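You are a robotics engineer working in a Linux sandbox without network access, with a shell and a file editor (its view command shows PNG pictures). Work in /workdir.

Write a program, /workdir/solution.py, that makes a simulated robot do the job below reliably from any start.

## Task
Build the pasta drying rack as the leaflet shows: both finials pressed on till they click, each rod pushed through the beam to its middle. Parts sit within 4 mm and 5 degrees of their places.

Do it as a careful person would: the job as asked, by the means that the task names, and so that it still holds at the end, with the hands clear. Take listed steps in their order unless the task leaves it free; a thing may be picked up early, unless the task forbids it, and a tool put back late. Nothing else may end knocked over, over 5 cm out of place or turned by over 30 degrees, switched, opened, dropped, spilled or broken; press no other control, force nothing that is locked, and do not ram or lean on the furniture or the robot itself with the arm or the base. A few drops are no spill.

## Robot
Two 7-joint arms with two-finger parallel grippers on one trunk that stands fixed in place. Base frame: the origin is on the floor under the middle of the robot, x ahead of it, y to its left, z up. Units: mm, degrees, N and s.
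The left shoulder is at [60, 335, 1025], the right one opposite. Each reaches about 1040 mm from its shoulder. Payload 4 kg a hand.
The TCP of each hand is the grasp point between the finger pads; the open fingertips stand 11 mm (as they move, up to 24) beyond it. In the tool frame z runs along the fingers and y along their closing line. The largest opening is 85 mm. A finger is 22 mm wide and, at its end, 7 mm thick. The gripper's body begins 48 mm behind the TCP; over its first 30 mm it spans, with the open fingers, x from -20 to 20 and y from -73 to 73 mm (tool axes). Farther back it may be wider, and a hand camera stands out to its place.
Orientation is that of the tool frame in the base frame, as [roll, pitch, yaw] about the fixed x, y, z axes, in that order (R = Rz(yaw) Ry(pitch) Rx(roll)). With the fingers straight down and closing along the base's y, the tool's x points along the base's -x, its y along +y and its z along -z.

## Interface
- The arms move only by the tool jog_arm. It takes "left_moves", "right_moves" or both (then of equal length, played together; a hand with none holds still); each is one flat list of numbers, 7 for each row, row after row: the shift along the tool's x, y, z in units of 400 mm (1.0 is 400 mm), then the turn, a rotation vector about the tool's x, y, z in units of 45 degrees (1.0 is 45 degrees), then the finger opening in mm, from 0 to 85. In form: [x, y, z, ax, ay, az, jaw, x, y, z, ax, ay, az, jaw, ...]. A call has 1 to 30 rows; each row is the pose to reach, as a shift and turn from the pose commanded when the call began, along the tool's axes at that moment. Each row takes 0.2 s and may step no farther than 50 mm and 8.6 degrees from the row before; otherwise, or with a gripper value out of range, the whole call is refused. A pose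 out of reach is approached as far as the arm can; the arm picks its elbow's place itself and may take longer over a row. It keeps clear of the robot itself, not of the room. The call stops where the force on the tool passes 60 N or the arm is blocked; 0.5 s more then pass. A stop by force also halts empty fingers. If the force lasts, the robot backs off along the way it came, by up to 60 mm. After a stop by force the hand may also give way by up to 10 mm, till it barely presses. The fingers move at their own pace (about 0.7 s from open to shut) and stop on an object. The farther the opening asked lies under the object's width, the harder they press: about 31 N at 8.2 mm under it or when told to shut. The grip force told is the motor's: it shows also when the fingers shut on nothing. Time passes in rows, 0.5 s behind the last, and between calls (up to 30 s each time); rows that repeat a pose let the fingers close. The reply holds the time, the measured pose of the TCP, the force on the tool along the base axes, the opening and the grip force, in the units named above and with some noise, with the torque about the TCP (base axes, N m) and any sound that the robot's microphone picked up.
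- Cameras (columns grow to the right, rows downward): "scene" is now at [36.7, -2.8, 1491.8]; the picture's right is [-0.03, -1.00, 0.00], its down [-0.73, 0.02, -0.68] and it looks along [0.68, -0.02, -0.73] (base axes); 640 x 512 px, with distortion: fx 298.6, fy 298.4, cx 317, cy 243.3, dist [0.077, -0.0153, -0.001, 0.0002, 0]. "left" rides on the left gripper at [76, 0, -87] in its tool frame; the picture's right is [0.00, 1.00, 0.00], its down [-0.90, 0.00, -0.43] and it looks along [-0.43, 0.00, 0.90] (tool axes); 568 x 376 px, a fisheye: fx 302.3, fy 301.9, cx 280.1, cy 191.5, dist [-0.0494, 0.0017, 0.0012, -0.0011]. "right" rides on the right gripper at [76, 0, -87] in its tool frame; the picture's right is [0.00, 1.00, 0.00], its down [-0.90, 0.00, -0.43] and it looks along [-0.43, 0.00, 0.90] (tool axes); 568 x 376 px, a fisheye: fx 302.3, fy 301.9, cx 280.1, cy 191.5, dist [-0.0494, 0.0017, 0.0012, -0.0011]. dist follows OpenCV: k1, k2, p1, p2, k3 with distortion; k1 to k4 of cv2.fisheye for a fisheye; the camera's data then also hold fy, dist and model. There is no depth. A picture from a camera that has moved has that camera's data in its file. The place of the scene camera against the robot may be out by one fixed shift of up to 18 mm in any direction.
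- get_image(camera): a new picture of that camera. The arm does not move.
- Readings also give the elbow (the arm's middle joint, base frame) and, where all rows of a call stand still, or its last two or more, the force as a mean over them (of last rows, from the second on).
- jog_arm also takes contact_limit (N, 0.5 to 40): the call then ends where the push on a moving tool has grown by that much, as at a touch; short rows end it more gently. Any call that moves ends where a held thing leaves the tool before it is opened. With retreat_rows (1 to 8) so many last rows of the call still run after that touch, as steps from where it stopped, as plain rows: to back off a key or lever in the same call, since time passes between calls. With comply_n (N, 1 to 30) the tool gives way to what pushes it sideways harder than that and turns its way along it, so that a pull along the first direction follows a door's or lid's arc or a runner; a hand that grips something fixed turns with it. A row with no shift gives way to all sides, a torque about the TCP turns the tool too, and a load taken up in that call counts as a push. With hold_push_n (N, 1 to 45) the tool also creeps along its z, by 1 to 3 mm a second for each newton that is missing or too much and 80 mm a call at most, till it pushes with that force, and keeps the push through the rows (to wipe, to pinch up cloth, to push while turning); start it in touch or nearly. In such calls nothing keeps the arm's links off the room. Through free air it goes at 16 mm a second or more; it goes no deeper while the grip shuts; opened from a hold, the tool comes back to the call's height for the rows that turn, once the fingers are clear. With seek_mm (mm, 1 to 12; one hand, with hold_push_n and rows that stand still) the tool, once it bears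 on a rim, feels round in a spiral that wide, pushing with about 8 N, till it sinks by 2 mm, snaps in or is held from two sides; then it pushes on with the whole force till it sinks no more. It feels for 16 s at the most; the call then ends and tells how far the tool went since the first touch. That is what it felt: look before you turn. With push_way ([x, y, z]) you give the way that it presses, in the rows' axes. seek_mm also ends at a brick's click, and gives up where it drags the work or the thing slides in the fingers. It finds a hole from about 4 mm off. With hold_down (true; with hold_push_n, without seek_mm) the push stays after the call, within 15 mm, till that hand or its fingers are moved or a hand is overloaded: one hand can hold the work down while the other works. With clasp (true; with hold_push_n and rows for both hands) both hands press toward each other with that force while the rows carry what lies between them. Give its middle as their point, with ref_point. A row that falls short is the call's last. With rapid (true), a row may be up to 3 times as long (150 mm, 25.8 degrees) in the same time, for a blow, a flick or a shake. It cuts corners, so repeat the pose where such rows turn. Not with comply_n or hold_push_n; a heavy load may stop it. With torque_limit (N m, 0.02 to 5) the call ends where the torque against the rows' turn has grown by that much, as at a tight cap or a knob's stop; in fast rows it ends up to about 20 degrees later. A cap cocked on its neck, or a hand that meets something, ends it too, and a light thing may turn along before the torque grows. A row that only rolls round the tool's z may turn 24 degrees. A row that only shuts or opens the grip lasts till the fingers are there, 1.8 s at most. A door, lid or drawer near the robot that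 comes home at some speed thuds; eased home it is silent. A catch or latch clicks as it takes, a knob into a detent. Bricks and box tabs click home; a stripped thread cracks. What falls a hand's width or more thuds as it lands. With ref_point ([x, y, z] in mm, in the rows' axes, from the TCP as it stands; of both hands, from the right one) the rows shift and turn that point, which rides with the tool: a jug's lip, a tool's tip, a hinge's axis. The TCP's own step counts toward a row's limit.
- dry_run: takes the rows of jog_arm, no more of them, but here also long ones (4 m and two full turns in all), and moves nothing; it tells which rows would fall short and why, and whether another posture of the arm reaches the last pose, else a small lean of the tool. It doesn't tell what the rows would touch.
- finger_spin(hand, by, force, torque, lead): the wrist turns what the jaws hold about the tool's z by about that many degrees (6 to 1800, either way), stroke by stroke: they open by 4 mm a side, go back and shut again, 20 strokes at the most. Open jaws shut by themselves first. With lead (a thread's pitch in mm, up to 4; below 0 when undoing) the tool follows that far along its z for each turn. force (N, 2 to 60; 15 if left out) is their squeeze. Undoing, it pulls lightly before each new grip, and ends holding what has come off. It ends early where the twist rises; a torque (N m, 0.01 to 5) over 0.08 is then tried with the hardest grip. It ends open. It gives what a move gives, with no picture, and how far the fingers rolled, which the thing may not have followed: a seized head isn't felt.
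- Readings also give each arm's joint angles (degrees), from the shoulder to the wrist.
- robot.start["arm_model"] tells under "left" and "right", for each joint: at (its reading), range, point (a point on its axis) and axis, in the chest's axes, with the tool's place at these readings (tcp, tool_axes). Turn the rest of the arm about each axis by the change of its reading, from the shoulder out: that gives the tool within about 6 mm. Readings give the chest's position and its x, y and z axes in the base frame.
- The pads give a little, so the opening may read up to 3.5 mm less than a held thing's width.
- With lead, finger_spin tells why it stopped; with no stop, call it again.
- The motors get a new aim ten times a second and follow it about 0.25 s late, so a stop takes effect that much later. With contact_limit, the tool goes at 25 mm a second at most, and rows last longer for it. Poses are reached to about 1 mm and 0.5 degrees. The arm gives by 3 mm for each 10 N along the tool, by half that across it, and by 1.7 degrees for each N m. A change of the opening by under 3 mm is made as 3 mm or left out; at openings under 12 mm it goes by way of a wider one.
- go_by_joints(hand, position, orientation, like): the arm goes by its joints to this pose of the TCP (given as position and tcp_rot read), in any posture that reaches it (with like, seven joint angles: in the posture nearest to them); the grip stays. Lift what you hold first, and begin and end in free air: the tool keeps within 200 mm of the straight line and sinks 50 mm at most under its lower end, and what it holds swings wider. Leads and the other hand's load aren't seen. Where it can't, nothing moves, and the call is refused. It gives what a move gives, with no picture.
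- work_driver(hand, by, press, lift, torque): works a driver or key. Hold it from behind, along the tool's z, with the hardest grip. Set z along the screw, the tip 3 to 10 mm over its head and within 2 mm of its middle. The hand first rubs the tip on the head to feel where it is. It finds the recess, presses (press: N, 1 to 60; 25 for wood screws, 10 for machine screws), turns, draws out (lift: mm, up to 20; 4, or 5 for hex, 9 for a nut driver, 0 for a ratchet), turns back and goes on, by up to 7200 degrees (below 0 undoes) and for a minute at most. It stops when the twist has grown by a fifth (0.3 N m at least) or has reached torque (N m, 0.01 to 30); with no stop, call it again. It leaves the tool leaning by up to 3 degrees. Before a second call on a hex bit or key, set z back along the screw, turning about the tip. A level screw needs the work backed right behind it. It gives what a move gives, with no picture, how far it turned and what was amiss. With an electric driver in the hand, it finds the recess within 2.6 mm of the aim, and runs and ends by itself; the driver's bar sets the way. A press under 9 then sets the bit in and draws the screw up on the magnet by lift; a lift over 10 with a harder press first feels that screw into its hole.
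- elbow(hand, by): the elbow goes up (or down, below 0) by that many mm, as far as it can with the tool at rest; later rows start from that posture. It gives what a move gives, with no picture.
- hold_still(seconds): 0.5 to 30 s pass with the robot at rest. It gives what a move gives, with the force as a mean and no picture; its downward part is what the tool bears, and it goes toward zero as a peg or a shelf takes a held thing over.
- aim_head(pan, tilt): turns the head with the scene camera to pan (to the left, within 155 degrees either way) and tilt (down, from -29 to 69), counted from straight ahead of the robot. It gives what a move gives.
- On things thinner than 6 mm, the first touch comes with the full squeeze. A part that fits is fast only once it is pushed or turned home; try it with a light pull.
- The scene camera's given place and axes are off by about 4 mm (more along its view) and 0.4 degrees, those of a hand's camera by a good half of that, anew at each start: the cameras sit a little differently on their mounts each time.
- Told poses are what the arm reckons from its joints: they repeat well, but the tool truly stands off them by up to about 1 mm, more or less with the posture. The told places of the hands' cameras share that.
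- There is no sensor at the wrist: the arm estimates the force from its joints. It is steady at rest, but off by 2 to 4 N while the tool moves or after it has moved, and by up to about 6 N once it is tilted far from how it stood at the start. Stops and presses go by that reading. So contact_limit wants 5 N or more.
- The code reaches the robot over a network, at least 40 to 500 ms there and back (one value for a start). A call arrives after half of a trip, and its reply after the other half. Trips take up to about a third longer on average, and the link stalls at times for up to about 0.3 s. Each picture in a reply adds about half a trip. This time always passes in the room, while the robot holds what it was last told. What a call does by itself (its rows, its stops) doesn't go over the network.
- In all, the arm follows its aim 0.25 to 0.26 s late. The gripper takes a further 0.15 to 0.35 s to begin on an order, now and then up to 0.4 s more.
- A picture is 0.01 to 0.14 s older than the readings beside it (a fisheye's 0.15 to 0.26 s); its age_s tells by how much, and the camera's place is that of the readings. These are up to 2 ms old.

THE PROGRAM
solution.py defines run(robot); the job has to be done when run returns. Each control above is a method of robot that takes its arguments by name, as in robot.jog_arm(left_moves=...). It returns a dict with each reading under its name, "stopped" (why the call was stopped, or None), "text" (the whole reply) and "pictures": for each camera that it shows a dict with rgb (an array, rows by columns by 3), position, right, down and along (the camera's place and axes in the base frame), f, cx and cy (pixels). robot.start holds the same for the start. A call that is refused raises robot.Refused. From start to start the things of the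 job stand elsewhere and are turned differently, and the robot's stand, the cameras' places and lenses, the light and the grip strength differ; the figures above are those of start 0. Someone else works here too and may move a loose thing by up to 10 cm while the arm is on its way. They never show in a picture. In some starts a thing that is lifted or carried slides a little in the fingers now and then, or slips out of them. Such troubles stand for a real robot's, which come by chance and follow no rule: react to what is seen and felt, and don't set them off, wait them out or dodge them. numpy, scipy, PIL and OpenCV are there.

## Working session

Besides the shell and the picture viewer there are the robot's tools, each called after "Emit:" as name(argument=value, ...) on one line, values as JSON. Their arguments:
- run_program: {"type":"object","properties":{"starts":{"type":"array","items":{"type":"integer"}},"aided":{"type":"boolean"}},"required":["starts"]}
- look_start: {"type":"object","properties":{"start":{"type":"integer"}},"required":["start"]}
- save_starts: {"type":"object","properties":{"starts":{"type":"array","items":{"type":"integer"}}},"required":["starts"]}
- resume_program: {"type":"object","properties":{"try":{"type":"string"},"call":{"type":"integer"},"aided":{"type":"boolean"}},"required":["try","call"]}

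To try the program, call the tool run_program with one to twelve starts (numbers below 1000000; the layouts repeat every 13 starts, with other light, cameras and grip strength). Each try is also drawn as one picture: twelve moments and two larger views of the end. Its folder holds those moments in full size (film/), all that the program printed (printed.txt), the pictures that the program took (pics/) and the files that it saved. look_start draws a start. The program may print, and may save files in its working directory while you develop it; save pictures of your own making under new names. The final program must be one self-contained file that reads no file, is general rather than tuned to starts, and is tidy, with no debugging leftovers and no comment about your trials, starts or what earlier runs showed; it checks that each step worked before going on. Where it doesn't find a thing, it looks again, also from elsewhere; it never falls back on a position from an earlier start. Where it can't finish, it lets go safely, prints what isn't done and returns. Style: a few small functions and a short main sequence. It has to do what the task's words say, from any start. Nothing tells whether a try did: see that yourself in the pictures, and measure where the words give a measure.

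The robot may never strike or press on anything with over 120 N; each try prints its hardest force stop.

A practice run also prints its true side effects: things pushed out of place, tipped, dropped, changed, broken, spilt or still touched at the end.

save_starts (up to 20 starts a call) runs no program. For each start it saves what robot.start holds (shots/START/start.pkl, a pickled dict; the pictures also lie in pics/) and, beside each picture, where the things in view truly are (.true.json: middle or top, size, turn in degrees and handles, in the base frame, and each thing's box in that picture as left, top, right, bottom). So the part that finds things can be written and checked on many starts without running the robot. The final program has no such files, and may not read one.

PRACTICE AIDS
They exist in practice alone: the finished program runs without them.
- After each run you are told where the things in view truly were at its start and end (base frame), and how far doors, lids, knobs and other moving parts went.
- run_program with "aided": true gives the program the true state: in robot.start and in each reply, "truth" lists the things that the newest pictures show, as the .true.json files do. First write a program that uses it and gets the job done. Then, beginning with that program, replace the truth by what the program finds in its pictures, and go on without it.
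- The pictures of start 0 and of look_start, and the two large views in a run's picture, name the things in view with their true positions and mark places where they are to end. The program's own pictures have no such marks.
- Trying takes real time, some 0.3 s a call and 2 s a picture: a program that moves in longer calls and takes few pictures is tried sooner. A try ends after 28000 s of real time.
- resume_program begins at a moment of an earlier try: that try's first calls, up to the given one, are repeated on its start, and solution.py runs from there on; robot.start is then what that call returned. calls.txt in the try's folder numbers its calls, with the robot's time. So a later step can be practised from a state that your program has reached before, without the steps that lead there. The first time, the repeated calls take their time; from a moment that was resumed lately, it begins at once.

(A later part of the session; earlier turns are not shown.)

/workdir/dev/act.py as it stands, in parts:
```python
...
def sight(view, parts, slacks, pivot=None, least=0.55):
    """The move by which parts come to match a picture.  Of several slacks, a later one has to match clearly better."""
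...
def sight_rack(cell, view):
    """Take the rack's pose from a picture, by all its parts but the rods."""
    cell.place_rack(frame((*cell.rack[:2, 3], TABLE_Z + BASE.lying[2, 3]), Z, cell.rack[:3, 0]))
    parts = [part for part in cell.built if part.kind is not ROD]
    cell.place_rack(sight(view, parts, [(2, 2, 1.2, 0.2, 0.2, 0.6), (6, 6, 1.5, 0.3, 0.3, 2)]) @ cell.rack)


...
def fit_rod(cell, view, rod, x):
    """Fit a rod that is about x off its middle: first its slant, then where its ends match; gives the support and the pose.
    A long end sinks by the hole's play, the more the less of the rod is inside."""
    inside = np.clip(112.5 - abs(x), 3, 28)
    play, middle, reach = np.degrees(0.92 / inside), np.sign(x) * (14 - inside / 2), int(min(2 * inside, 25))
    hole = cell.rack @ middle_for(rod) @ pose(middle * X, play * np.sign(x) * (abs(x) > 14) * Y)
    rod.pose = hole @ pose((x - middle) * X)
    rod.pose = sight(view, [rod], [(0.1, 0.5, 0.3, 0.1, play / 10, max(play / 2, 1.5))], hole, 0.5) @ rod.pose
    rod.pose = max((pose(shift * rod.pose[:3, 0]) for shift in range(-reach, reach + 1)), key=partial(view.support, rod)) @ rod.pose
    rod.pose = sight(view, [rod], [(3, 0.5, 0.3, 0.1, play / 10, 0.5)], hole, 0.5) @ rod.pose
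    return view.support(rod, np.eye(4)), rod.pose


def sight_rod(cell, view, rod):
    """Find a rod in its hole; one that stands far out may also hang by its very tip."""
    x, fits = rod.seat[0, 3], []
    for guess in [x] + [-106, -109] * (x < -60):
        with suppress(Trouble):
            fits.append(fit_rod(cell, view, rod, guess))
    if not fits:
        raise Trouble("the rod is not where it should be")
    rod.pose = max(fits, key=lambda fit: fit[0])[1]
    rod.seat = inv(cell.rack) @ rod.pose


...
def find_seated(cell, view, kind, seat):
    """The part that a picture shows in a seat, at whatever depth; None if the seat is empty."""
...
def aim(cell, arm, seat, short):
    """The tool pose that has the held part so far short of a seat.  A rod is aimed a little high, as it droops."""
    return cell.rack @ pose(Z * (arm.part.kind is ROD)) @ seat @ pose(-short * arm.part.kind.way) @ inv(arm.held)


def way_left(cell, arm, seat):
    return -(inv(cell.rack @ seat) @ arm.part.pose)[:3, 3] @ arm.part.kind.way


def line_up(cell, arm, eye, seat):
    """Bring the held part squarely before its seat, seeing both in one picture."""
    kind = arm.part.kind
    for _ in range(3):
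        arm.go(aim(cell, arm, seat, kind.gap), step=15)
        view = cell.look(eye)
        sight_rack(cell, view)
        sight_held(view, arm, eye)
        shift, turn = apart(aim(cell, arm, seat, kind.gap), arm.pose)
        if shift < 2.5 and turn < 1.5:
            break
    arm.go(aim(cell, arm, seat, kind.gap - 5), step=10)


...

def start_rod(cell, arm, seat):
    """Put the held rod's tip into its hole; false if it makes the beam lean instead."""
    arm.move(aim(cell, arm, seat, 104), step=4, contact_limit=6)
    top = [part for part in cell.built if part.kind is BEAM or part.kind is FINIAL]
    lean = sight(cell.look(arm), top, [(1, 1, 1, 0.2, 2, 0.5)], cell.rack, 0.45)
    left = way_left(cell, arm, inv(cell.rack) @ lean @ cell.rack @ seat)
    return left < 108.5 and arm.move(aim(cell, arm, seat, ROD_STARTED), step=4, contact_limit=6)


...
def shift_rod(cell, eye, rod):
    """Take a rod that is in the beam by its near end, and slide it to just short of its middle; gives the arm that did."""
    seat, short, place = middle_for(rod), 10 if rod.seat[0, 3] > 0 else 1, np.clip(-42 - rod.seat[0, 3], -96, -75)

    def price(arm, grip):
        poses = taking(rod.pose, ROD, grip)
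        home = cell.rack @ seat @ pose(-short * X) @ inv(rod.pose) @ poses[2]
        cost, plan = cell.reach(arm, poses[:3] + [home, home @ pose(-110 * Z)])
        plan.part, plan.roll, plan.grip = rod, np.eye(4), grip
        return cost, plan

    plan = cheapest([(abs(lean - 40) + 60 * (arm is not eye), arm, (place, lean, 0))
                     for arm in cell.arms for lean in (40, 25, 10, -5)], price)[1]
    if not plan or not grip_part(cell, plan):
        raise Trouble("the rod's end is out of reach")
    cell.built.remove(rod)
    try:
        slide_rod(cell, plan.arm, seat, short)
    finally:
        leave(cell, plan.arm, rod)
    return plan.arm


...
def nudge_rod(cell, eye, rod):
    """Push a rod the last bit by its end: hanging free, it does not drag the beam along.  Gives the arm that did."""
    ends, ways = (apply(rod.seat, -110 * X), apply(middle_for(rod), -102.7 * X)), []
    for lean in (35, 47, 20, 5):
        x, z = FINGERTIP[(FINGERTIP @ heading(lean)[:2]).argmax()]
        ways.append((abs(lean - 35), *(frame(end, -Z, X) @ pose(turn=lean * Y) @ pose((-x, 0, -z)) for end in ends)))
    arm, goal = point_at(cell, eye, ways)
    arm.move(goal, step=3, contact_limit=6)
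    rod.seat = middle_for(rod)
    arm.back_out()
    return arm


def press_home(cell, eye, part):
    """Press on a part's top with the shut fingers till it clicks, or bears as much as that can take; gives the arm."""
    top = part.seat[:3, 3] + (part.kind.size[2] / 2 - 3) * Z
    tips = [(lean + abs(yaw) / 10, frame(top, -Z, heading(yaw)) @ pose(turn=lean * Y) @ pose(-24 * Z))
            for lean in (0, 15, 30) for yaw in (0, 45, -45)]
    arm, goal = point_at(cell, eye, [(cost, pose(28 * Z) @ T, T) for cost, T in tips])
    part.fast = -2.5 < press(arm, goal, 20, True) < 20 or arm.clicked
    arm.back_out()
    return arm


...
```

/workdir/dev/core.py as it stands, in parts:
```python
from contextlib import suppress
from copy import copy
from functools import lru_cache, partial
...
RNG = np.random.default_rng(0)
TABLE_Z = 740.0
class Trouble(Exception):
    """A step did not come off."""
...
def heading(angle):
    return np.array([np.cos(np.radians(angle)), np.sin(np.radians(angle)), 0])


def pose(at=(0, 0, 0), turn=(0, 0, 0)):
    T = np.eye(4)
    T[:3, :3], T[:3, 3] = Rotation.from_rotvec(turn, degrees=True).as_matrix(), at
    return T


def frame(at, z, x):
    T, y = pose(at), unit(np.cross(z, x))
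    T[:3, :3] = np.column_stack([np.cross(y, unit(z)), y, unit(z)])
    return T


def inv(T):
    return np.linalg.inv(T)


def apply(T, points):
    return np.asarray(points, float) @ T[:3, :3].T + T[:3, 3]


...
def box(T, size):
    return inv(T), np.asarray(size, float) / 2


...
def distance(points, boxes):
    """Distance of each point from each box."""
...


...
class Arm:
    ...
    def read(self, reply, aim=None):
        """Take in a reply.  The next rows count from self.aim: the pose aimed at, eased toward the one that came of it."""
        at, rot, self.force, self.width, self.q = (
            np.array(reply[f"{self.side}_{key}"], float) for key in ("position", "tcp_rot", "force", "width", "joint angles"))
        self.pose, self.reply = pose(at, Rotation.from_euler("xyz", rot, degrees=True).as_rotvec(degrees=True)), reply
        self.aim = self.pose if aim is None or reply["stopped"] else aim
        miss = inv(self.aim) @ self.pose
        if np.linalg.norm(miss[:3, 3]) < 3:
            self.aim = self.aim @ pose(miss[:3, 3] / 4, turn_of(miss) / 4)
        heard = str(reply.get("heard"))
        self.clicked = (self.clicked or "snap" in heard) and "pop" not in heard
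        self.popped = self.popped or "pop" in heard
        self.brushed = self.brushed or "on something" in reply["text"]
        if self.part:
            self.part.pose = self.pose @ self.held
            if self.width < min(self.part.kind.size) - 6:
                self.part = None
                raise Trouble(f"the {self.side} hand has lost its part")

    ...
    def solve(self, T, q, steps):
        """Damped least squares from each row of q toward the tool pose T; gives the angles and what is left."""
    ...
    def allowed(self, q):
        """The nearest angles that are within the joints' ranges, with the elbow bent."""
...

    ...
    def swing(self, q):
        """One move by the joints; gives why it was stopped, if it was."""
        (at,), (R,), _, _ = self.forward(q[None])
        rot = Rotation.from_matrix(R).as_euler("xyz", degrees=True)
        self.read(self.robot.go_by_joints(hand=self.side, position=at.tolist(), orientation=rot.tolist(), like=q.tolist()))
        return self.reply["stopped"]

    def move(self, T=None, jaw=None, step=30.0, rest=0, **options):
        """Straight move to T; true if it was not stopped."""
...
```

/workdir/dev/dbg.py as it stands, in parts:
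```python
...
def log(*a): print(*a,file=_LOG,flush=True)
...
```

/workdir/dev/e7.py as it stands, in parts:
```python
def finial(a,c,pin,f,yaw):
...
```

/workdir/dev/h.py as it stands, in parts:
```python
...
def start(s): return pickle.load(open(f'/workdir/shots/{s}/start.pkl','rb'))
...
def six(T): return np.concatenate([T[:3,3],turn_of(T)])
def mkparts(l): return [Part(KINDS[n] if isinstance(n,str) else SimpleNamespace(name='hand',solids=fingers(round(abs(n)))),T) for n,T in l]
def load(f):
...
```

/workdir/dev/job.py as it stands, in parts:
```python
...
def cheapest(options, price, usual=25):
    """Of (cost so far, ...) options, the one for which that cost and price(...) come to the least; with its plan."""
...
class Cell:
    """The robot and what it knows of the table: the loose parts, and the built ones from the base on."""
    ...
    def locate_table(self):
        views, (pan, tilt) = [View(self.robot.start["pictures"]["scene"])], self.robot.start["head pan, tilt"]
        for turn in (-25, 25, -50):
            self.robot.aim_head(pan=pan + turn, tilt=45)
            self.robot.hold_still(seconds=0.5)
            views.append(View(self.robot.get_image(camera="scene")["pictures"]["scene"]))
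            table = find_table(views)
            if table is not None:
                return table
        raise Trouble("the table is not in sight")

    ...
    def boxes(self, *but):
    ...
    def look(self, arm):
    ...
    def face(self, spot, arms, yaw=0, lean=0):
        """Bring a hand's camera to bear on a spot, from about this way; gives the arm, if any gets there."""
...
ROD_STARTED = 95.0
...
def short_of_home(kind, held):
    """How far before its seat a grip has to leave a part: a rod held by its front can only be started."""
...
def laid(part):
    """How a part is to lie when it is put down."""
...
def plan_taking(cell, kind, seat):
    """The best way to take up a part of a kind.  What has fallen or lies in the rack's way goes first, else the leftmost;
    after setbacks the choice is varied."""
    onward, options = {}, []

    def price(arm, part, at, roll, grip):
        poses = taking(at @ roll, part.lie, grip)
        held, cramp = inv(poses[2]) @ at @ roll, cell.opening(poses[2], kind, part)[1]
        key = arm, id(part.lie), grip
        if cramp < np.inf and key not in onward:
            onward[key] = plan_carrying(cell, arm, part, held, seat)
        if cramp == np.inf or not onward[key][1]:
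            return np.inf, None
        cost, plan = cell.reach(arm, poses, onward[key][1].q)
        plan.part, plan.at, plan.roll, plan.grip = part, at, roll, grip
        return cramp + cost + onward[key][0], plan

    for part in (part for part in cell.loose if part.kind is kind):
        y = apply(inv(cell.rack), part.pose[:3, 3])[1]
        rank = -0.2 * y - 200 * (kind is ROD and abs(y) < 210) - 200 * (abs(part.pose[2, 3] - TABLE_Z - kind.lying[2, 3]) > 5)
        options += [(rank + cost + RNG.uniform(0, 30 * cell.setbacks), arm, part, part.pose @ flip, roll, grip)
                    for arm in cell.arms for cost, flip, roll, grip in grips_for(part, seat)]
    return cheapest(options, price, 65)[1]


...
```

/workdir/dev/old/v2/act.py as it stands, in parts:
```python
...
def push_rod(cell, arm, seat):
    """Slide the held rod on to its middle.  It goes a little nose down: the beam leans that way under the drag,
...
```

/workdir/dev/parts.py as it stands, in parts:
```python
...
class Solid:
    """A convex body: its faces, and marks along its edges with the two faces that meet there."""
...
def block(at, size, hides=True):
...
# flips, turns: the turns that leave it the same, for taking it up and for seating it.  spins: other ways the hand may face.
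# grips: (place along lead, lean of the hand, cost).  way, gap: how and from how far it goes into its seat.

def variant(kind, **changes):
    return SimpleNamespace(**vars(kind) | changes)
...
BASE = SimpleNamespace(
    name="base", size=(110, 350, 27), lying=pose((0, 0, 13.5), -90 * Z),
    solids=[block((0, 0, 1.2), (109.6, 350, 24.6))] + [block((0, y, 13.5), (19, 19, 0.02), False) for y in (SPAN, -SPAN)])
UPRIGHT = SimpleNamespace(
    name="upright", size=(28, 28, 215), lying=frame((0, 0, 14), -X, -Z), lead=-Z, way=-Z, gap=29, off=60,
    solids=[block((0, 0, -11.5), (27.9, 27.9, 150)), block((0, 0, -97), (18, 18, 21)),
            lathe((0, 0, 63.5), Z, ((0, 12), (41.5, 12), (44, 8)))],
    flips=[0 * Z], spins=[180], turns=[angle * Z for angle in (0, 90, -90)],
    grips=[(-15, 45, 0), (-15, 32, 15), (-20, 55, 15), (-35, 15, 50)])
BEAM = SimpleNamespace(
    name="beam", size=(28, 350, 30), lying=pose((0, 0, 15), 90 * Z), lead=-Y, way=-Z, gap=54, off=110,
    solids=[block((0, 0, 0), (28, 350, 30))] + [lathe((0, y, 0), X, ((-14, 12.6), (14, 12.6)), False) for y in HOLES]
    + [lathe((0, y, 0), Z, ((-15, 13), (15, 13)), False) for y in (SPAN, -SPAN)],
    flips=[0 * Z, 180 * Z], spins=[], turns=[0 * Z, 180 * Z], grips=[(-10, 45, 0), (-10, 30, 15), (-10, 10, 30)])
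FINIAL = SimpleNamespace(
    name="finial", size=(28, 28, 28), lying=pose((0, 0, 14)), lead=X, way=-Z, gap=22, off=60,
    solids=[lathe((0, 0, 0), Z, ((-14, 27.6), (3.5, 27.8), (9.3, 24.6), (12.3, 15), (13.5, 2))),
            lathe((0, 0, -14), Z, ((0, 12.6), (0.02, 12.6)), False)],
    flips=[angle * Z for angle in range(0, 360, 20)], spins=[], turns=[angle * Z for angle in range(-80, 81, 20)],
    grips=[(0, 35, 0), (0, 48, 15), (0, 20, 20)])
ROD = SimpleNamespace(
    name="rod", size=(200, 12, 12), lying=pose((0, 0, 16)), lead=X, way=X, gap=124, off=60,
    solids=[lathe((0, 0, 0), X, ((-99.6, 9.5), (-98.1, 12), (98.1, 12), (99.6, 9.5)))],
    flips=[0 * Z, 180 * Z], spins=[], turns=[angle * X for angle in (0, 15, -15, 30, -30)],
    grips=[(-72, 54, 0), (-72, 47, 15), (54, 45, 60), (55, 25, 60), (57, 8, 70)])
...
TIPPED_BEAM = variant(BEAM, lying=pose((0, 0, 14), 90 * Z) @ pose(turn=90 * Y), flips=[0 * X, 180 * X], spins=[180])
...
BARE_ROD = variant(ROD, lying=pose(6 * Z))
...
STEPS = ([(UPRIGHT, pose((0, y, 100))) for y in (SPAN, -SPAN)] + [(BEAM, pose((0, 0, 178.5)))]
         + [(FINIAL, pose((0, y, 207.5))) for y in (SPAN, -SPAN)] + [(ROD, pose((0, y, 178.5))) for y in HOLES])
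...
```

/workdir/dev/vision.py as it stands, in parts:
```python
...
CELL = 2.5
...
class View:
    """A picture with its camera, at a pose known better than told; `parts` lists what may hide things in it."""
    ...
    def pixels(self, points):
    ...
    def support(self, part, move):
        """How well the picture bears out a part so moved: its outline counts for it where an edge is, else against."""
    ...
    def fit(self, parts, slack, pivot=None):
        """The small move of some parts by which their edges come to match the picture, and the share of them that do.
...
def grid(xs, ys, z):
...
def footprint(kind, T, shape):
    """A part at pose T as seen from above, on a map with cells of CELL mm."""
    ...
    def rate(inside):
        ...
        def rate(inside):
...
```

```bash
cd /workdir/dev && python - <<'EOF'
s=open('act.py').read()
def rep(a,b):
    global s
    assert s.count(a)==1,a
    s=s.replace(a,b)
rep('''    """Fit a rod that is about x off its middle: first its slant, then where its ends match; gives the support and the pose.
    A long end sinks by the hole's play, the more the less of the rod is inside."""
    inside = np.clip(112.5 - abs(x), 3, 28)
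    play, middle, reach = np.degrees(0.92 / inside), np.sign(x) * (14 - inside / 2), int(min(2 * inside, 25))
''','''    """Fit a rod that is about x off its middle: first its slant, then where its ends match; gives its pose in the rack.
    A long end sinks by the hole's play: the less of the rod is inside, the more."""
    inside = min(112.5 - abs(x), 28)
    play, middle, reach = np.degrees(0.92 / inside), np.sign(x) * (14 - inside / 2), int(min(2 * inside, 25))
''')
rep('''    return view.support(rod, np.eye(4)), rod.pose
''','''    return inv(cell.rack) @ rod.pose
''')
rep('''    x, fits = rod.seat[0, 3], []
    for guess in [x] + [-106, -109] * (x < -60):
        with suppress(Trouble):
            fits.append(fit_rod(cell, view, rod, guess))
    if not fits:
        raise Trouble("the rod is not where it should be")
    rod.pose = max(fits, key=lambda fit: fit[0])[1]
    rod.seat = inv(cell.rack) @ rod.pose
''','''    fits = []
    for x in [np.clip(rod.seat[0, 3], -100, 100), -106, -109][:3 if rod.seat[0, 3] < -60 else 1]:
        with suppress(Trouble):
            seat = fit_rod(cell, view, rod, x)
            fits.append((view.support(rod, np.eye(4)) - (x < -100) * (10 + 2 * abs(seat[0, 3] - x)), seat))
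    if not fits:
        raise Trouble("the rod is not where it should be")
    rod.seat = max(fits, key=lambda fit: fit[0])[1]
    rod.pose = cell.rack @ rod.seat
''')
rep('''    """The tool pose that has the held part so far short of a seat.  A rod is aimed a little high, as it droops."""
    return cell.rack @ pose(Z * (arm.part.kind is ROD)) @ seat @ pose(-short * arm.part.kind.way) @ inv(arm.held)
''','''    """The tool pose that has the held part so far short of a seat.  A rod held from behind is aimed a little high."""
    kind = arm.part.kind
    droops = kind is ROD and not short_of_home(kind, arm.held)
    return cell.rack @ pose(droops * Z) @ seat @ pose(-short * kind.way) @ inv(arm.held)
''')
rep('''def start_rod(cell, arm, seat):
    """Put the held rod's tip into its hole; false if it makes the beam lean instead."""
    arm.move(aim(cell, arm, seat, 104), step=4, contact_limit=6)
    top = [part for part in cell.built if part.kind is BEAM or part.kind is FINIAL]
    lean = sight(cell.look(arm), top, [(1, 1, 1, 0.2, 2, 0.5)], cell.rack, 0.45)
    left = way_left(cell, arm, inv(cell.rack) @ lean @ cell.rack @ seat)
    return left < 108.5 and arm.move(aim(cell, arm, seat, ROD_STARTED), step=4, contact_limit=6)
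''','''def push_rod(cell, arm, seat, short):
    """Push the held rod till it is so far short of its seat; gives how far it truly is, as the beam may lean away."""
    arm.move(aim(cell, arm, seat, short), step=4, contact_limit=6)
    top = [part for part in cell.built if part.kind is BEAM or part.kind is FINIAL]
    lean = sight(cell.look(arm), top, [(1, 1, 1, 0.2, 2, 0.5)], cell.rack, 0.45)
    return way_left(cell, arm, inv(cell.rack) @ lean @ cell.rack @ seat)


def start_rod(cell, arm, seat):
    """Put the held rod's tip into its hole, deep enough to let go of it if need be; false if it does not enter."""
    yielded = push_rod(cell, arm, seat, 104) - 104
    if yielded > 4.5:
        return False
    if short_of_home(ROD, arm.held):
        return push_rod(cell, arm, seat, ROD_STARTED - max(yielded, 0)) < ROD_STARTED + 6
    return arm.move(aim(cell, arm, seat, ROD_STARTED), step=4, contact_limit=6)
''')
rep('''    cell.built.remove(rod)
    try:
''','''    cell.built.remove(rod)
    if rod.seat[2, 0] > 0.1:
        plan.arm.exits = [pose(-30 * rod.pose[:3, 0]) @ plan.arm.pose]
        raise Trouble("the rod hangs by its tip and has to come out again")
    try:
''')
rep('''    view = cell.look(eye)
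    sight_rack(cell, view)
    part = find_seated(cell, view, kind, seat)
''','''    view = cell.look(eye)
    with suppress(Trouble):
        sight_rack(cell, view)
    part = find_seated(cell, view, kind, seat)
''')
open('act.py','w').write(s)
EOF
cat > t74.py <<'EOF'
from h import *
# replay sight_rod on logged views in which a rod stood far out
for pat in sys.argv[1:]:
  for d in sorted(glob.glob('/workdir/runs/%s*'%pat)):
    out=[]
    for n in sorted({int(m) for m in re.findall(r'fit v(\d+) rod s0.1',open(d+'/log.txt').read())}):
        v=load(d+'/v%03d.pkl'%n); F=v.d['fits']; 
        f=[f for f in F if f['name']=='rod'][0]
        v.parts=mkparts(f['others']); rack=[p.pose for p in v.parts if p.kind is BASE][0]
        rod=mkparts(f['parts'])[0]; rod.seat=inv(rack)@rod.pose; x=rod.seat[0,3]
        if x>-60: continue
        v.parts.append(rod); c=SimpleNamespace(rack=rack)
        try: sight_rod(c,v,rod); L=six(rod.seat); out.append('%.0f'%L[0]+(' (v%d p%.0f)'%(n,L[4]))*bool(rod.seat[2,0]>0.1))
        except Trouble: out.append('FAIL')
    if out: print(d[14:],*out,flush=True)
EOF
time python t74.py 041 039
```

```text
041_start103 -82 -91 -92 -81 -93 -94 -75 -75 -82 -95 -97 -95 -97 -75 -96 -99 -66 -66
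041_start104 -113 -95 -95 -82 -93 -93 -82 -94 -95 -82 -94 -95
041_start93 -70 -70 -86 -86
041_start94 -64 -64 -79 -79
041_start95 -60 -60
041_start96 -76 -76
041_start97 -81 -81 -74 -74 -81 -96 -100 -80 -103 -96 -95 -69 -69 -82 -94 -95 -80 -104 -100 -100
041_start98 -70 -108 (v113 p-16) -106 (v114 p-16) -92 -106 (v120 p-16) -105 (v121 p-16) -84 -105 (v127 p-16) -105 (v128 p-16) -97 -106 (v134 p-16) -106 (v135 p-16) -91 -106 (v141 p-16) -106 (v142 p-16) -83 -104 (v148 p-16) -106 (v149 p-16) -90 -105 (v155 p-16)
041_start99 -72 -90 -96 -96 -76 -98 -101 -101 -77 -91 -94 -94
039_start71 -110 -100 -100 -95 -96 -96 -96 -96 -95 -95 -97
039_start84 -82 -104 -101 -101 -82 -94 -95 -113 -95 -95 -81 -103 -101 -101 -81 -95 -95
039_start86 -82 -104 -102 -102 -77 -99 -100 -100 -81 -96 -95 -82 -93 -94
039_start88 -81 -96 -81 -106 -102 -103 -81 -103 -102 -102 -112 -95 -95
039_start90 -81 -97 -100 -82 -92 -94 -82 -93 -94 -82 -97 -99
039_start91 -81 -95 -103 -103 -82 -104 -102 -101 -81 -105 -101 -101 -81 -95 -96
real	1m8.414s
user	2m10.361s
sys	0m0.159s
```

```bash
cd /workdir/dev && sed -i 's/< ROD_STARTED + 6$/< ROD_STARTED + 7/' act.py && cat core.py parts.py vision.py job.py act.py > /tmp/final.py && python - <<'EOF'
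import ast,re,collections
src=open('/tmp/final.py').read(); L=src.split('\n')
print(len(L), collections.Counter(min(len(l)//10*10,150) for l in L if len(l)>=110))
for i,l in enumerate(L):
    if len(l)>130: print(i+1,len(l),l.strip()[:70])
t=ast.parse(src)
names=collections.Counter(n.id for n in ast.walk(t) if isinstance(n,ast.Name) and isinstance(n.ctx,ast.Load))
attrs=collections.Counter(n.attr for n in ast.walk(t) if isinstance(n,ast.Attribute) and isinstance(n.ctx,ast.Load))
for n in ast.walk(t):
    if isinstance(n,(ast.FunctionDef,ast.ClassDef)) and not names[n.name] and not attrs[n.name]: print('unused def',n.name)
    if isinstance(n,ast.Name) and isinstance(n.ctx,ast.Store) and not names[n.id]: print('unused name',n.id,n.lineno)
    if isinstance(n,ast.Attribute) and isinstance(n.ctx,ast.Store) and not attrs[n.attr]: print('unused attr',n.attr,n.lineno)
    if isinstance(n,ast.alias) and not names[n.asname or n.name]: print('unused import',n.name)
    if isinstance(n,ast.FunctionDef):
        loads={m.id for m in ast.walk(n) if isinstance(m,ast.Name) and isinstance(m.ctx,ast.Load)}
        for a in n.args.args:
            if a.arg not in loads and a.arg!='self': print('unused arg',n.name,a.arg)
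        for m in ast.walk(n):
            if isinstance(m,ast.Name) and isinstance(m.ctx,ast.Store) and m.id not in loads and m.id!='_': print('unused local',n.name,m.id)
print(sorted(((n.end_lineno-n.lineno+1,n.name) for n in ast.walk(t) if isinstance(n,ast.FunctionDef)),reverse=True)[:10])
EOF
```

```text
1439 Counter({110: 82, 120: 43, 130: 15, 140: 2})
229 138 return 200 * lack.sum() + 0.01 * ((25 + 45 * stretch - room[1:]).clip(
345 131 for x, y, z in ((11, (0, 7), (-40, 0)), (9, (7, 13), (-40, -6)), (16, 
349 131 PAD = ((11.9, 43.65, -25), (11.9, 43.65, 6.5), (7.4, 43.45, 12.8), (-7
397 135 LOOK_ALIKES = {"base": [], "upright": [(UPRIGHT, pose(23 * X, 180 * Z)
483 138 return (strength / (strength + 15) - 0.35) @ np.linalg.norm(self.pixel
543 135 offset = (np.arange(here.shape[1]) - here.shape[1] // 2 + (after - bef
625 137 guesses += [(doubt, lie, settled(lie, ground @ T, others), TURNED) for
651 132 scores = [rate(footprint(kind, pose((half * CELL, half * CELL, 0), yaw
703 131 """Boxes to keep out of: the table, the wall, the leaflets, other peop
891 145 tool = min((pose(turn=turn * X) @ pose(-laid(part).lying[:3, 3]) @ lai
897 140 options.append((2 * max(70 - room, 0) + abs(yaw) / 3 + 150 * max(-T[:3
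1009 132 rod.pose = max((pose(shift * rod.pose[:3, 0]) for shift in range(-reac
1183 137 if not (-2.5 if click else 2) < left < rim or arm.clicked or arm.force
1386 135 faults = [part for part in cell.built if not part.fast or part.kind is
1428 131 todo = [("finding the parts", Cell.survey), *((kind.name, build_in, ki
unused def run
unused def __init__
unused def __init__
unused def __init__
unused def __init__
unused def __init__
unused local locate_table tilt
unused name _ 1065
unused name _ 1093
unused name _ 1165
unused name _ 1181
unused name _ 1367
unused name _ 1378
unused name _ 156
unused name _ 629
unused name _ 267
unused name _ 267
unused name _ 557
unused name _ 559
unused name _ 223
unused name _ 670
unused name _ 971
[(32, 'route'), (32, 'insert'), (29, 'grip_part'), (25, 'posture'), (24, 'shift_rod'), (24, 'fit'), (23, 'plan_taking'), (22, 'hand_over'), (19, 'survey'), (18, 'smooth')]
```

```bash
cd /workdir/dev && for f in core parts vision job act; do awk -v f=$f 'length>122{print f":"NR": "$0}' $f.py; done
```

```text
core:126:         """Take in a reply.  The next rows count from self.aim: the pose aimed at, eased toward the one that came of it."""
core:128:             np.array(reply[f"{self.side}_{key}"], float) for key in ("position", "tcp_rot", "force", "width", "joint angles"))
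core:172:         links = [points[:, a, None] + LINK_STEPS[:, None] * (points[:, b] - points[:, a])[:, None] for a, b in ((1, 3), (3, 5))]
core:229:             return 200 * lack.sum() + 0.01 * ((25 + 45 * stretch - room[1:]).clip(0) ** 2).sum() + 2 * stretch.sum() + 30 * stretch[-1, 0]
core:240:             target = self.allowed(ends[0] + RNG.uniform() * (ends[1] - ends[0]) + RNG.normal(0, min(12 + attempt / 10, 45), 7))
core:269:         self.read(self.robot.go_by_joints(hand=self.side, position=at.tolist(), orientation=rot.tolist(), like=q.tolist()))
parts:40:     return [block((0, side * (opening / 2 + np.mean(y)), tip + np.mean(z)), (2 * x, np.ptp(y), np.ptp(z))) for side in (1, -1)
parts:41:             for x, y, z in ((11, (0, 7), (-40, 0)), (9, (7, 13), (-40, -6)), (16, (3, 24), (-62, -40)), (19, (14, 48), (-70, -44)))
parts:45: PAD = ((11.9, 43.65, -25), (11.9, 43.65, 6.5), (7.4, 43.45, 12.8), (-7.6, 42.75, 11.2), (-10.6, 42.65, 8.2), (-10.6, 42.65, -26.5))
parts:47: OPEN_PADS = SimpleNamespace(solids=[Solid([(x, side * (y + t), z) for x, y, z in PAD for t in (0, 0.02)]) for side in (1, -1)])
parts:53: # flips, turns: the turns that leave it the same, for taking it up and for seating it.  spins: other ways the hand may face.
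parts:93: LOOK_ALIKES = {"base": [], "upright": [(UPRIGHT, pose(23 * X, 180 * Z))], "beam": [(TIPPED_BEAM, pose())], "rod": [(BARE_ROD, pose())],
parts:102:     """A part and its pose.  lie: its kind, or the variant for how it lies.  seat: its pose in the rack, once it is built in.
vision:27:             flat = way * r * np.polyval([k[4], k[1], k[0], 1], r * r) + r * r * (slant + 2 * way * (way @ slant)[..., None])
vision:41:         poses, points, steps = {part: part.pose for part in self.parts} | {part: move @ part.pose for part in parts}, [], []
vision:73:         return (strength / (strength + 15) - 0.35) @ np.linalg.norm(self.pixels(points + steps) - self.pixels(points), axis=1).clip(0, 20)
vision:113:             change = change + np.linalg.solve(slope.T * weight @ slope + prior, slope.T * weight @ offset - prior @ change)
vision:114:         return pivot @ pose(*change.reshape(2, 3)) @ inv(pivot), np.average((np.abs(offset) < 1.2) & (height > 6), weights=worth)
vision:133:     offset = (np.arange(here.shape[1]) - here.shape[1] // 2 + (after - before) / (2 * np.maximum(2 * here - before - after, 1e-6))) / 2
vision:149:         patches, _ = ndimage.label(ndimage.binary_opening(green > max(np.nanpercentile(green, 95), 0.3) - 0.15, iterations=2))
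vision:168:             likeness = np.minimum.reduce([(redness - 0.12) / 0.14, yellow / 0.1, (bright + 0.15) / 0.35, 1 - likeness]).clip(0, 1)
vision:178:         cv2.fillConvexPoly(image, cv2.convexHull((apply(T, solid.corners)[:, 1::-1] * 16 / CELL).astype(np.int32)), 1, shift=4)
vision:202:     below = [box(part.pose, part.kind.size) for part in others if part.pose[2, 3] < TABLE_Z + 25] + [box(ground, (999, 999, 0))]
vision:203:     heights = ((distance(apply(ground, grid(along, [0], 0) + np.outer(range(35), Z)), below).min(-1) < 0.1) * range(35)).max(1)
vision:215:     guesses += [(doubt, lie, settled(lie, ground @ T, others), TURNED) for lie, T in [(part.kind, pose()), *LOOK_ALIKES[part.kind.name]]]
vision:239:     """Likely parts of a kind with their scores, best first.  rate: how well a footprint suits each place on the table's map."""
vision:241:     scores = [rate(footprint(kind, pose((half * CELL, half * CELL, 0), yaw * Z) @ kind.lying, (2 * half + 1,) * 2)) for yaw in yaws]
vision:264:     """A part that lies on or against the known ones, or over the table's edge: by the edges that they do not account for."""
job:5: # In the table's frame: the ends of the near branches of the tree and of the post beside the robot; the places to look from.
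job:6: POLES = (((-403, 65, 1369), (-225, 188, 1274)), ((-361, 98, 1443), (-262, 124, 1482)), ((-262, 124, 1482), (-160, 180, 1466)),
job:7:          ((-361, 98, 1443), (-238, 150, 1622)), ((-361, 98, 1443), (-507, -15, 1179)), ((-299, -8, 965), (-132, 120, 935)),
job:9: SURVEY = (((230, 910), (230, 590), (230, 270)), ((110, 750), (110, 430), (380, 430), (380, 750)), ((230, 1100), (230, 100)))
job:14:     """Boxes to keep out of: the table, the wall, the leaflets, other people's things, the tree, the poles and the robot's head."""
job:16:              (pose((405, 1450, 740), 20 * Y) @ pose((150, 0, 140)), (300, 2300, 300)), (pose((357, 1900, 800)), (715, 1400, 140)),
job:72:         """The opening that leaves the fingers at T most room between a part and its neighbours; and a cost if that is little."""
job:202:     tool = min((pose(turn=turn * X) @ pose(-laid(part).lying[:3, 3]) @ laid(part).lying @ inv(held) for turn in (0, 180)), key=lambda T: T[2, 2])
job:205:         room = distance(apply(cell.table @ ground, line), cell.boxes(part)[1:]).min(initial=apply(ground, line)[:, 0].min())
job:208:             options.append((2 * max(70 - room, 0) + abs(yaw) / 3 + 150 * max(-T[:3, 2] @ cell.table[:3, 0], 0), arm, [pose(90 * Z) @ T, T]))
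job:242:         rank = -0.2 * y - 200 * (kind is ROD and abs(y) < 210) - 200 * (abs(part.pose[2, 3] - TABLE_Z - kind.lying[2, 3]) > 5)
job:267:     """What it costs to seat a part so held, and the plan for where it goes first; the beam may change hands on the way."""
act:46:     rod.pose = max((pose(shift * rod.pose[:3, 0]) for shift in range(-reach, reach + 1)), key=partial(view.support, rod)) @ rod.pose
act:85:     options = [(abs(lean - 30) * (1 + (lean > 30)) + abs(yaw) / 2 + abs(side) / 4 + RNG.uniform(0, 30 * cell.setbacks), arm,
act:86:                 [cell.rack @ frame((-100, y + side, 178.5), -Z, heading(yaw)) @ pose(turn=lean * Y) @ pose((23, 0, -134))])
act:98:     """Come over a part, make sure of its place, and shut the fingers on it; false if it lies otherwise than planned for."""
act:185: PROBES = ((0, 0), (0, 0), (1.5, 0), (-1.5, 0), (0.5, 1.5), (0.5, -1.5), (3, 0), (-3, 0), (2, 2), (2, -2), (-2, -2), (-2, 2))
act:220:         if not (-2.5 if click else 2) < left < rim or arm.clicked or arm.force[2] - free > (28 if left < 8 else 12) or left - aimed > 30:
act:306:     """Take a rod that is in the beam by its near end, and slide it to just short of its middle; gives the arm that did."""
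act:339:     choice = cheapest([(cost + 60 * (arm is not eye), arm, *poses) for arm in cell.arms for cost, *poses in ways], price)[1]
act:423:         faults = [part for part in cell.built if not part.fast or part.kind is ROD and abs(sight_seated(cell, view, part)[0, 3]) > 2.4]
act:465:     todo = [("finding the parts", Cell.survey), *((kind.name, build_in, kind, seat) for kind, seat in STEPS), ("centring", finish)]
```

```bash
cd /workdir/dev && mkdir -p old/v10 && cp core.py parts.py vision.py job.py act.py old/v10/ && python - <<'EOF'
def edit(name,pairs):
    s=open(name+'.py').read()
    for a,b in pairs:
        assert s.count(a)==1,(name,a)
        s=s.replace(a,b)
    open(name+'.py','w').write(s)
edit('core',[
('from contextlib import suppress\n','''"""Builds the pasta drying rack: two uprights, the beam, two finials and eight rods, in the leaflet's order.

The hands' cameras find each part by fitting its edges; each step is checked by sight, touch or the click of a finial.
"""
from contextlib import suppress
'''),
('''"""Take in a reply.  The next rows count from self.aim: the pose aimed at, eased toward the one that came of it."""''',
 '''"""Take in a reply.  The next rows count from self.aim: the pose aimed at, eased toward the one reached."""'''),
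('''        at, rot, self.force, self.width, self.q = (
            np.array(reply[f"{self.side}_{key}"], float) for key in ("position", "tcp_rot", "force", "width", "joint angles"))
''','''        keys = "position", "tcp_rot", "force", "width", "joint angles"
        at, rot, self.force, self.width, self.q = (np.array(reply[f"{self.side}_{key}"], float) for key in keys)
'''),
('''[:, None] for a, b in ((1, 3), (3, 5))]''','''[:, None]
                 for a, b in ((1, 3), (3, 5))]'''),
('''            return 200 * lack.sum() + 0.01 * ((25 + 45 * stretch - room[1:]).clip(0) ** 2).sum() + 2 * stretch.sum() + 30 * stretch[-1, 0]
''','''            squeeze = (25 + 45 * stretch - room[1:]).clip(0)
            return 200 * lack.sum() + 0.01 * (squeeze ** 2).sum() + 2 * stretch.sum() + 30 * stretch[-1, 0]
'''),
('''            target = self.allowed(ends[0] + RNG.uniform() * (ends[1] - ends[0]) + RNG.normal(0, min(12 + attempt / 10, 45), 7))
''','''            between = ends[0] + RNG.uniform() * (ends[1] - ends[0])
            target = self.allowed(between + RNG.normal(0, min(12 + attempt / 10, 45), 7))
'''),
('''        rot = Rotation.from_matrix(R).as_euler("xyz", degrees=True)
        self.read(self.robot.go_by_joints(hand=self.side, position=at.tolist(), orientation=rot.tolist(), like=q.tolist()))
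''','''        rot = Rotation.from_matrix(R).as_euler("xyz", degrees=True).tolist()
        self.read(self.robot.go_by_joints(hand=self.side, position=at.tolist(), orientation=rot, like=q.tolist()))
'''),
])
edit('parts',[
('''    return [block((0, side * (opening / 2 + np.mean(y)), tip + np.mean(z)), (2 * x, np.ptp(y), np.ptp(z))) for side in (1, -1)
            for x, y, z in ((11, (0, 7), (-40, 0)), (9, (7, 13), (-40, -6)), (16, (3, 24), (-62, -40)), (19, (14, 48), (-70, -44)))
            ] + [block((0, 0, -60), (42, 80, 28))]
''','''    links = (11, (0, 7), (-40, 0)), (9, (7, 13), (-40, -6)), (16, (3, 24), (-62, -40)), (19, (14, 48), (-70, -44))
    return [block((0, side * (opening / 2 + np.mean(y)), tip + np.mean(z)), (2 * x, np.ptp(y), np.ptp(z)))
            for side in (1, -1) for x, y, z in links] + [block((0, 0, -60), (42, 80, 28))]
'''),
('(7.4, 43.45, 12.8), (-7.6','(7.4, 43.45, 12.8),\n       (-7.6'),
('OPEN_PADS = SimpleNamespace(solids=[Solid(','OPEN_PADS = SimpleNamespace(\n    solids=[Solid('),
('''# flips, turns: the turns that leave it the same, for taking it up and for seating it.  spins: other ways the hand may face.
''','''# flips, turns: the turns that leave it the same, to take it up and to seat it.  spins: other ways the hand may face.
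'''),
('''# grips: (place along lead, lean of the hand, cost).  way, gap: how and from how far it goes into its seat.
''','''# grips: (place along lead, lean of the hand, cost).  way, gap: how and from how far it goes into its seat.
# off: how far the hand stands off before that.
'''),
('''LOOK_ALIKES = {"base": [], "upright": [(UPRIGHT, pose(23 * X, 180 * Z))], "beam": [(TIPPED_BEAM, pose())], "rod": [(BARE_ROD, pose())],
               "finial":''','''LOOK_ALIKES = {
    "base": [], "upright": [(UPRIGHT, pose(23 * X, 180 * Z))], "beam": [(TIPPED_BEAM, pose())], "rod": [(BARE_ROD, pose())],
    "finial":'''),
('''lie: its kind, or the variant for how it lies.  seat: its pose in the rack, once it is built in.
    fast: false''','''lie: its kind, or the variant for how it lies.
    seat: its pose in the rack, once it is built in.  fast: false'''),
('''"beam": [(TIPPED_BEAM, pose())], "rod": [(BARE_ROD, pose())],
    "finial":''','''"beam": [(TIPPED_BEAM, pose())],
    "rod": [(BARE_ROD, pose())],
    "finial":'''),
])
edit('vision',[
('''            flat = way * r * np.polyval([k[4], k[1], k[0], 1], r * r) + r * r * (slant + 2 * way * (way @ slant)[..., None])
''','''            flat = way * r * np.polyval([k[4], k[1], k[0], 1], r * r)
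            flat += r * r * (slant + 2 * way * (way @ slant)[..., None])
'''),
('''        poses, points, steps = {part: part.pose for part in self.parts} | {part: move @ part.pose for part in parts}, [], []
''','''        poses = {part: part.pose for part in self.parts} | {part: move @ part.pose for part in parts}
        points, steps = [], []
'''),
('''        return (strength / (strength + 15) - 0.35) @ np.linalg.norm(self.pixels(points + steps) - self.pixels(points), axis=1).clip(0, 20)
''','''        length = np.linalg.norm(self.pixels(points + steps) - self.pixels(points), axis=1).clip(0, 20)
        return (strength / (strength + 15) - 0.35) @ length
'''),
('''            change = change + np.linalg.solve(slope.T * weight @ slope + prior, slope.T * weight @ offset - prior @ change)
        return pivot @ pose(*change.reshape(2, 3)) @ inv(pivot), np.average((np.abs(offset) < 1.2) & (height > 6), weights=worth)
''','''            pull = slope.T * weight @ offset - prior @ change
            change = change + np.linalg.solve(slope.T * weight @ slope + prior, pull)
        share = np.average((np.abs(offset) < 1.2) & (height > 6), weights=worth)
        return pivot @ pose(*change.reshape(2, 3)) @ inv(pivot), share
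'''),
('''    offset = (np.arange(here.shape[1]) - here.shape[1] // 2 + (after - before) / (2 * np.maximum(2 * here - before - after, 1e-6))) / 2
''','''    fraction = (after - before) / (2 * np.maximum(2 * here - before - after, 1e-6))
    offset = (np.arange(here.shape[1]) - here.shape[1] // 2 + fraction) / 2
'''),
('''        patches, _ = ndimage.label(ndimage.binary_opening(green > max(np.nanpercentile(green, 95), 0.3) - 0.15, iterations=2))
''','''        least = max(np.nanpercentile(green, 95), 0.3) - 0.15
        patches, _ = ndimage.label(ndimage.binary_opening(green > least, iterations=2))
'''),
('''            likeness = np.minimum.reduce([(redness - 0.12) / 0.14, yellow / 0.1, (bright + 0.15) / 0.35, 1 - likeness]).clip(0, 1)
''','''            signs = (redness - 0.12) / 0.14, yellow / 0.1, (bright + 0.15) / 0.35, 1 - likeness
            likeness = np.minimum.reduce(signs).clip(0, 1)
'''),
('''        cv2.fillConvexPoly(image, cv2.convexHull((apply(T, solid.corners)[:, 1::-1] * 16 / CELL).astype(np.int32)), 1, shift=4)
''','''        corners = (apply(T, solid.corners)[:, 1::-1] * 16 / CELL).astype(np.int32)
        cv2.fillConvexPoly(image, cv2.convexHull(corners), 1, shift=4)
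'''),
('''    below = [box(part.pose, part.kind.size) for part in others if part.pose[2, 3] < TABLE_Z + 25] + [box(ground, (999, 999, 0))]
    heights = ((distance(apply(ground, grid(along, [0], 0) + np.outer(range(35), Z)), below).min(-1) < 0.1) * range(35)).max(1)
''','''    below = [box(part.pose, part.kind.size) for part in others if part.pose[2, 3] < TABLE_Z + 25]
    columns = apply(ground, grid(along, [0], 0) + np.outer(range(35), Z))
    heights = ((distance(columns, below + [box(ground, (999, 999, 0))]).min(-1) < 0.1) * range(35)).max(1)
'''),
('''TURNED) for lie, T in [(part.kind, pose())''','''TURNED)
                for lie, T in [(part.kind, pose())'''),
('''"""Likely parts of a kind with their scores, best first.  rate: how well a footprint suits each place on the table's map."""''',
 '''"""Likely parts of a kind with their scores, best first.  rate: how well a footprint suits each place on the map."""'''),
('''    scores = [rate(footprint(kind, pose((half * CELL, half * CELL, 0), yaw * Z) @ kind.lying, (2 * half + 1,) * 2)) for yaw in yaws]
''','''    middle, shape = (half * CELL, half * CELL, 0), (2 * half + 1,) * 2
    scores = [rate(footprint(kind, pose(middle, yaw * Z) @ kind.lying, shape)) for yaw in yaws]
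'''),
('''"""A part that lies on or against the known ones, or over the table's edge: by the edges that they do not account for."""''',
 '''"""A part that lies on or against the known ones, or over the table's edge, by the edges they do not explain."""'''),
])
s=open('job.py').read(); print(s[:900])
edit('job',[
('''# In the table's frame: the ends of the near branches of the tree and of the post beside the robot; the places to look from.
''','''# In the table's frame: the ends of the tree's near branches and of the post beside the robot; the places to look at.
'''),
('''(-225, 188, 1274)), ((-361, 98, 1443), (-262, 124, 1482)), ((-262, 124, 1482), (-160, 180, 1466)),
         ((-361, 98, 1443), (-238, 150, 1622)), ((-361, 98, 1443), (-507, -15, 1179)), ((-299, -8, 965), (-132, 120, 935)),
''','''(-225, 188, 1274)), ((-361, 98, 1443), (-262, 124, 1482)),
         ((-262, 124, 1482), (-160, 180, 1466)), ((-361, 98, 1443), (-238, 150, 1622)),
         ((-361, 98, 1443), (-507, -15, 1179)), ((-299, -8, 965), (-132, 120, 935)),
'''),
('(380, 750)), ((230, 1100)','(380, 750)),\n          ((230, 1100)'),
('''"""Boxes to keep out of: the table, the wall, the leaflets, other people's things, the tree, the poles and the robot's head."""''',
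 '''"""Boxes to keep out of: table, wall, leaflets, other people's things, tree, poles, and the robot's trunk and head."""'''),
('''(300, 2300, 300)), (pose((357, 1900, 800)), (715, 1400, 140)),
             (pose((-400''','''(300, 2300, 300)),
             (pose((357, 1900, 800)), (715, 1400, 140)), (pose((-400'''),
('''"""The opening that leaves the fingers at T most room between a part and its neighbours; and a cost if that is little."""''',
 '''"""The opening that leaves the fingers at T most room beside a part; and a cost if that is little."""'''),
('''    tool = min((pose(turn=turn * X) @ pose(-laid(part).lying[:3, 3]) @ laid(part).lying @ inv(held) for turn in (0, 180)), key=lambda T: T[2, 2])
''','''    lying = laid(part).lying
    tool = min((pose(turn=turn * X) @ pose(-lying[:3, 3]) @ lying @ inv(held) for turn in (0, 180)), key=lambda T: T[2, 2])
'''),
('''        room = distance(apply(cell.table @ ground, line), cell.boxes(part)[1:]).min(initial=apply(ground, line)[:, 0].min())
        T = cell.table @ ground @ pose(laid(part).lying[:3, 3]) @ tool
''','''        to_edge = apply(ground, line)[:, 0].min()
        room = distance(apply(cell.table @ ground, line), cell.boxes(part)[1:]).min(initial=to_edge)
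        T = cell.table @ ground @ pose(lying[:3, 3]) @ tool
'''),
('''            options.append((2 * max(70 - room, 0) + abs(yaw) / 3 + 150 * max(-T[:3, 2] @ cell.table[:3, 0], 0), arm, [pose(90 * Z) @ T, T]))
''','''            cost = 2 * max(70 - room, 0) + abs(yaw) / 3 + 150 * max(-T[:3, 2] @ cell.table[:3, 0], 0)
            options.append((cost, arm, [pose(90 * Z) @ T, T]))
'''),
('''        y = apply(inv(cell.rack), part.pose[:3, 3])[1]
        rank = -0.2 * y - 200 * (kind is ROD and abs(y) < 210) - 200 * (abs(part.pose[2, 3] - TABLE_Z - kind.lying[2, 3]) > 5)
''','''        y, fallen = apply(inv(cell.rack), part.pose[:3, 3])[1], abs(part.pose[2, 3] - TABLE_Z - kind.lying[2, 3]) > 5
        rank = -0.2 * y - 200 * (kind is ROD and abs(y) < 210) - 200 * fallen
'''),
('''"""What it costs to seat a part so held, and the plan for where it goes first; the beam may change hands on the way."""''',
 '''"""What it costs to seat a part so held, and the plan for where it goes first; the beam may change hands."""'''),
('''        views, (pan, tilt) = [View(self.robot.start["pictures"]["scene"])], self.robot.start["head pan, tilt"]
''','''        views, pan = [View(self.robot.start["pictures"]["scene"])], self.robot.start["head pan, tilt"][0]
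'''),
])
edit('act',[
('''    rod.pose = max((pose(shift * rod.pose[:3, 0]) for shift in range(-reach, reach + 1)), key=partial(view.support, rod)) @ rod.pose
''','''    shifts = [pose(shift * rod.pose[:3, 0]) for shift in range(-reach, reach + 1)]
    rod.pose = max(shifts, key=partial(view.support, rod)) @ rod.pose
'''),
('''    options = [(abs(lean - 30) * (1 + (lean > 30)) + abs(yaw) / 2 + abs(side) / 4 + RNG.uniform(0, 30 * cell.setbacks), arm,
                [cell.rack @ frame((-100, y + side, 178.5), -Z, heading(yaw)) @ pose(turn=lean * Y) @ pose((23, 0, -134))])
''','''    options = [(abs(lean - 30) * (1 + (lean > 30)) + abs(yaw) / 2 + abs(side) / 4 + RNG.uniform(0, 30 * cell.setbacks),
                arm, [cell.rack @ leaning((-100, y + side, 178.5), yaw, lean) @ pose((23, 0, -134))])
'''),
('''"""Come over a part, make sure of its place, and shut the fingers on it; false if it lies otherwise than planned for."""''',
 '''"""Come over a part, make sure of its place, and shut the fingers on it; false if it lies otherwise than thought."""'''),
('''PROBES = ((0, 0), (0, 0), (1.5, 0), (-1.5, 0), (0.5, 1.5), (0.5, -1.5), (3, 0), (-3, 0), (2, 2), (2, -2), (-2, -2), (-2, 2))
''','''# Where to try in turn when a part meets the rim of its seat: so far off along the pads, and across them.
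PROBES = ((0, 0), (0, 0), (1.5, 0), (-1.5, 0), (0.5, 1.5), (0.5, -1.5), (3, 0), (-3, 0),
          (2, 2), (2, -2), (-2, -2), (-2, 2))
'''),
('''        if not (-2.5 if click else 2) < left < rim or arm.clicked or arm.force[2] - free > (28 if left < 8 else 12) or left - aimed > 30:
''','''        hard = arm.force[2] - free > (28 if left < 8 else 12) or left - aimed > 30
        if hard or arm.clicked or not (-2.5 if click else 2) < left < rim:
'''),
('''"""Take a rod that is in the beam by its near end, and slide it to just short of its middle; gives the arm that did."""''',
 '''"""Take a rod that is in the beam by its near end, and slide it to just short of its middle; gives the arm."""'''),
('''    choice = cheapest([(cost + 60 * (arm is not eye), arm, *poses) for arm in cell.arms for cost, *poses in ways], price)[1]
''','''    options = [(cost + 60 * (arm is not eye), arm, *poses) for arm in cell.arms for cost, *poses in ways]
    choice = cheapest(options, price)[1]
'''),
('''*(frame(end, -Z, X) @ pose(turn=lean * Y) @ pose((-x, 0, -z))''','''*(leaning(end, 0, lean) @ pose((-x, 0, -z))'''),
('''frame(top, -Z, heading(yaw)) @ pose(turn=lean * Y) @ pose(-24 * Z))''','''leaning(top, yaw, lean) @ pose(-24 * Z))'''),
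('''        faults = [part for part in cell.built if not part.fast or part.kind is ROD''','''        faults = [part for part in cell.built
                  if not part.fast or part.kind is ROD'''),
('''    todo = [("finding the parts", Cell.survey), *((kind.name, build_in, kind, seat) for kind, seat in STEPS), ("centring", finish)]
''','''    todo = [("finding the parts", Cell.survey)]
    todo += [(kind.name, build_in, kind, seat) for kind, seat in STEPS] + [("centring the rods", finish)]
'''),
])
edit('core',[('''def inv(T):
''','''def leaning(at, yaw, lean):
    """The pose of a hand that faces a way and points down, leaning forward from the vertical."""
    return frame(at, -Z, heading(yaw)) @ pose(turn=lean * Y)


def inv(T):
''')])
EOF
for f in core parts vision job act; do awk -v f=$f 'length>122{print f":"NR": "length($0)}' $f.py; done; python t74.py 041_start98 041_start99
```

```text
# ---------------------------------------------------------------- the workplace

# In the table's frame: the ends of the near branches of the tree and of the post beside the robot; the places to look from.
POLES = (((-403, 65, 1369), (-225, 188, 1274)), ((-361, 98, 1443), (-262, 124, 1482)), ((-262, 124, 1482), (-160, 180, 1466)),
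         ((-361, 98, 1443), (-238, 150, 1622)), ((-361, 98, 1443), (-507, -15, 1179)), ((-299, -8, 965), (-132, 120, 935)),
         ((-299, -8, 965), (-82, 15, 1030)), ((-955, -75, 0), (-955, -75, 2000)))
SURVEY = (((230, 910), (230, 590), (230, 270)), ((110, 750), (110, 430), (380, 430), (380, 750)), ((230, 1100), (230, 100)))
TABLE_FACE = 15.0  # what the table's front face adds to its top as the head sees it, though not from above


def furniture(table, berth):
    """Boxes to keep out of: the table, the wall, the leaflets, other people's things, the tre
job:205: 123
041_start98 -70 -108 (v113 p-16) -97 -92 -106 (v120 p-16) -105 (v121 p-16) -84 -105 (v127 p-16) -105 (v128 p-16) -97 -106 (v134 p-16) -106 (v135 p-16) -91 -106 (v141 p-16) -106 (v142 p-16) -83 -104 (v148 p-16) -106 (v149 p-16) -90 -105 (v155 p-16)
041_start99 -72 -90 -96 -96 -76 -98 -101 -101 -77 -91 -94 -94
```

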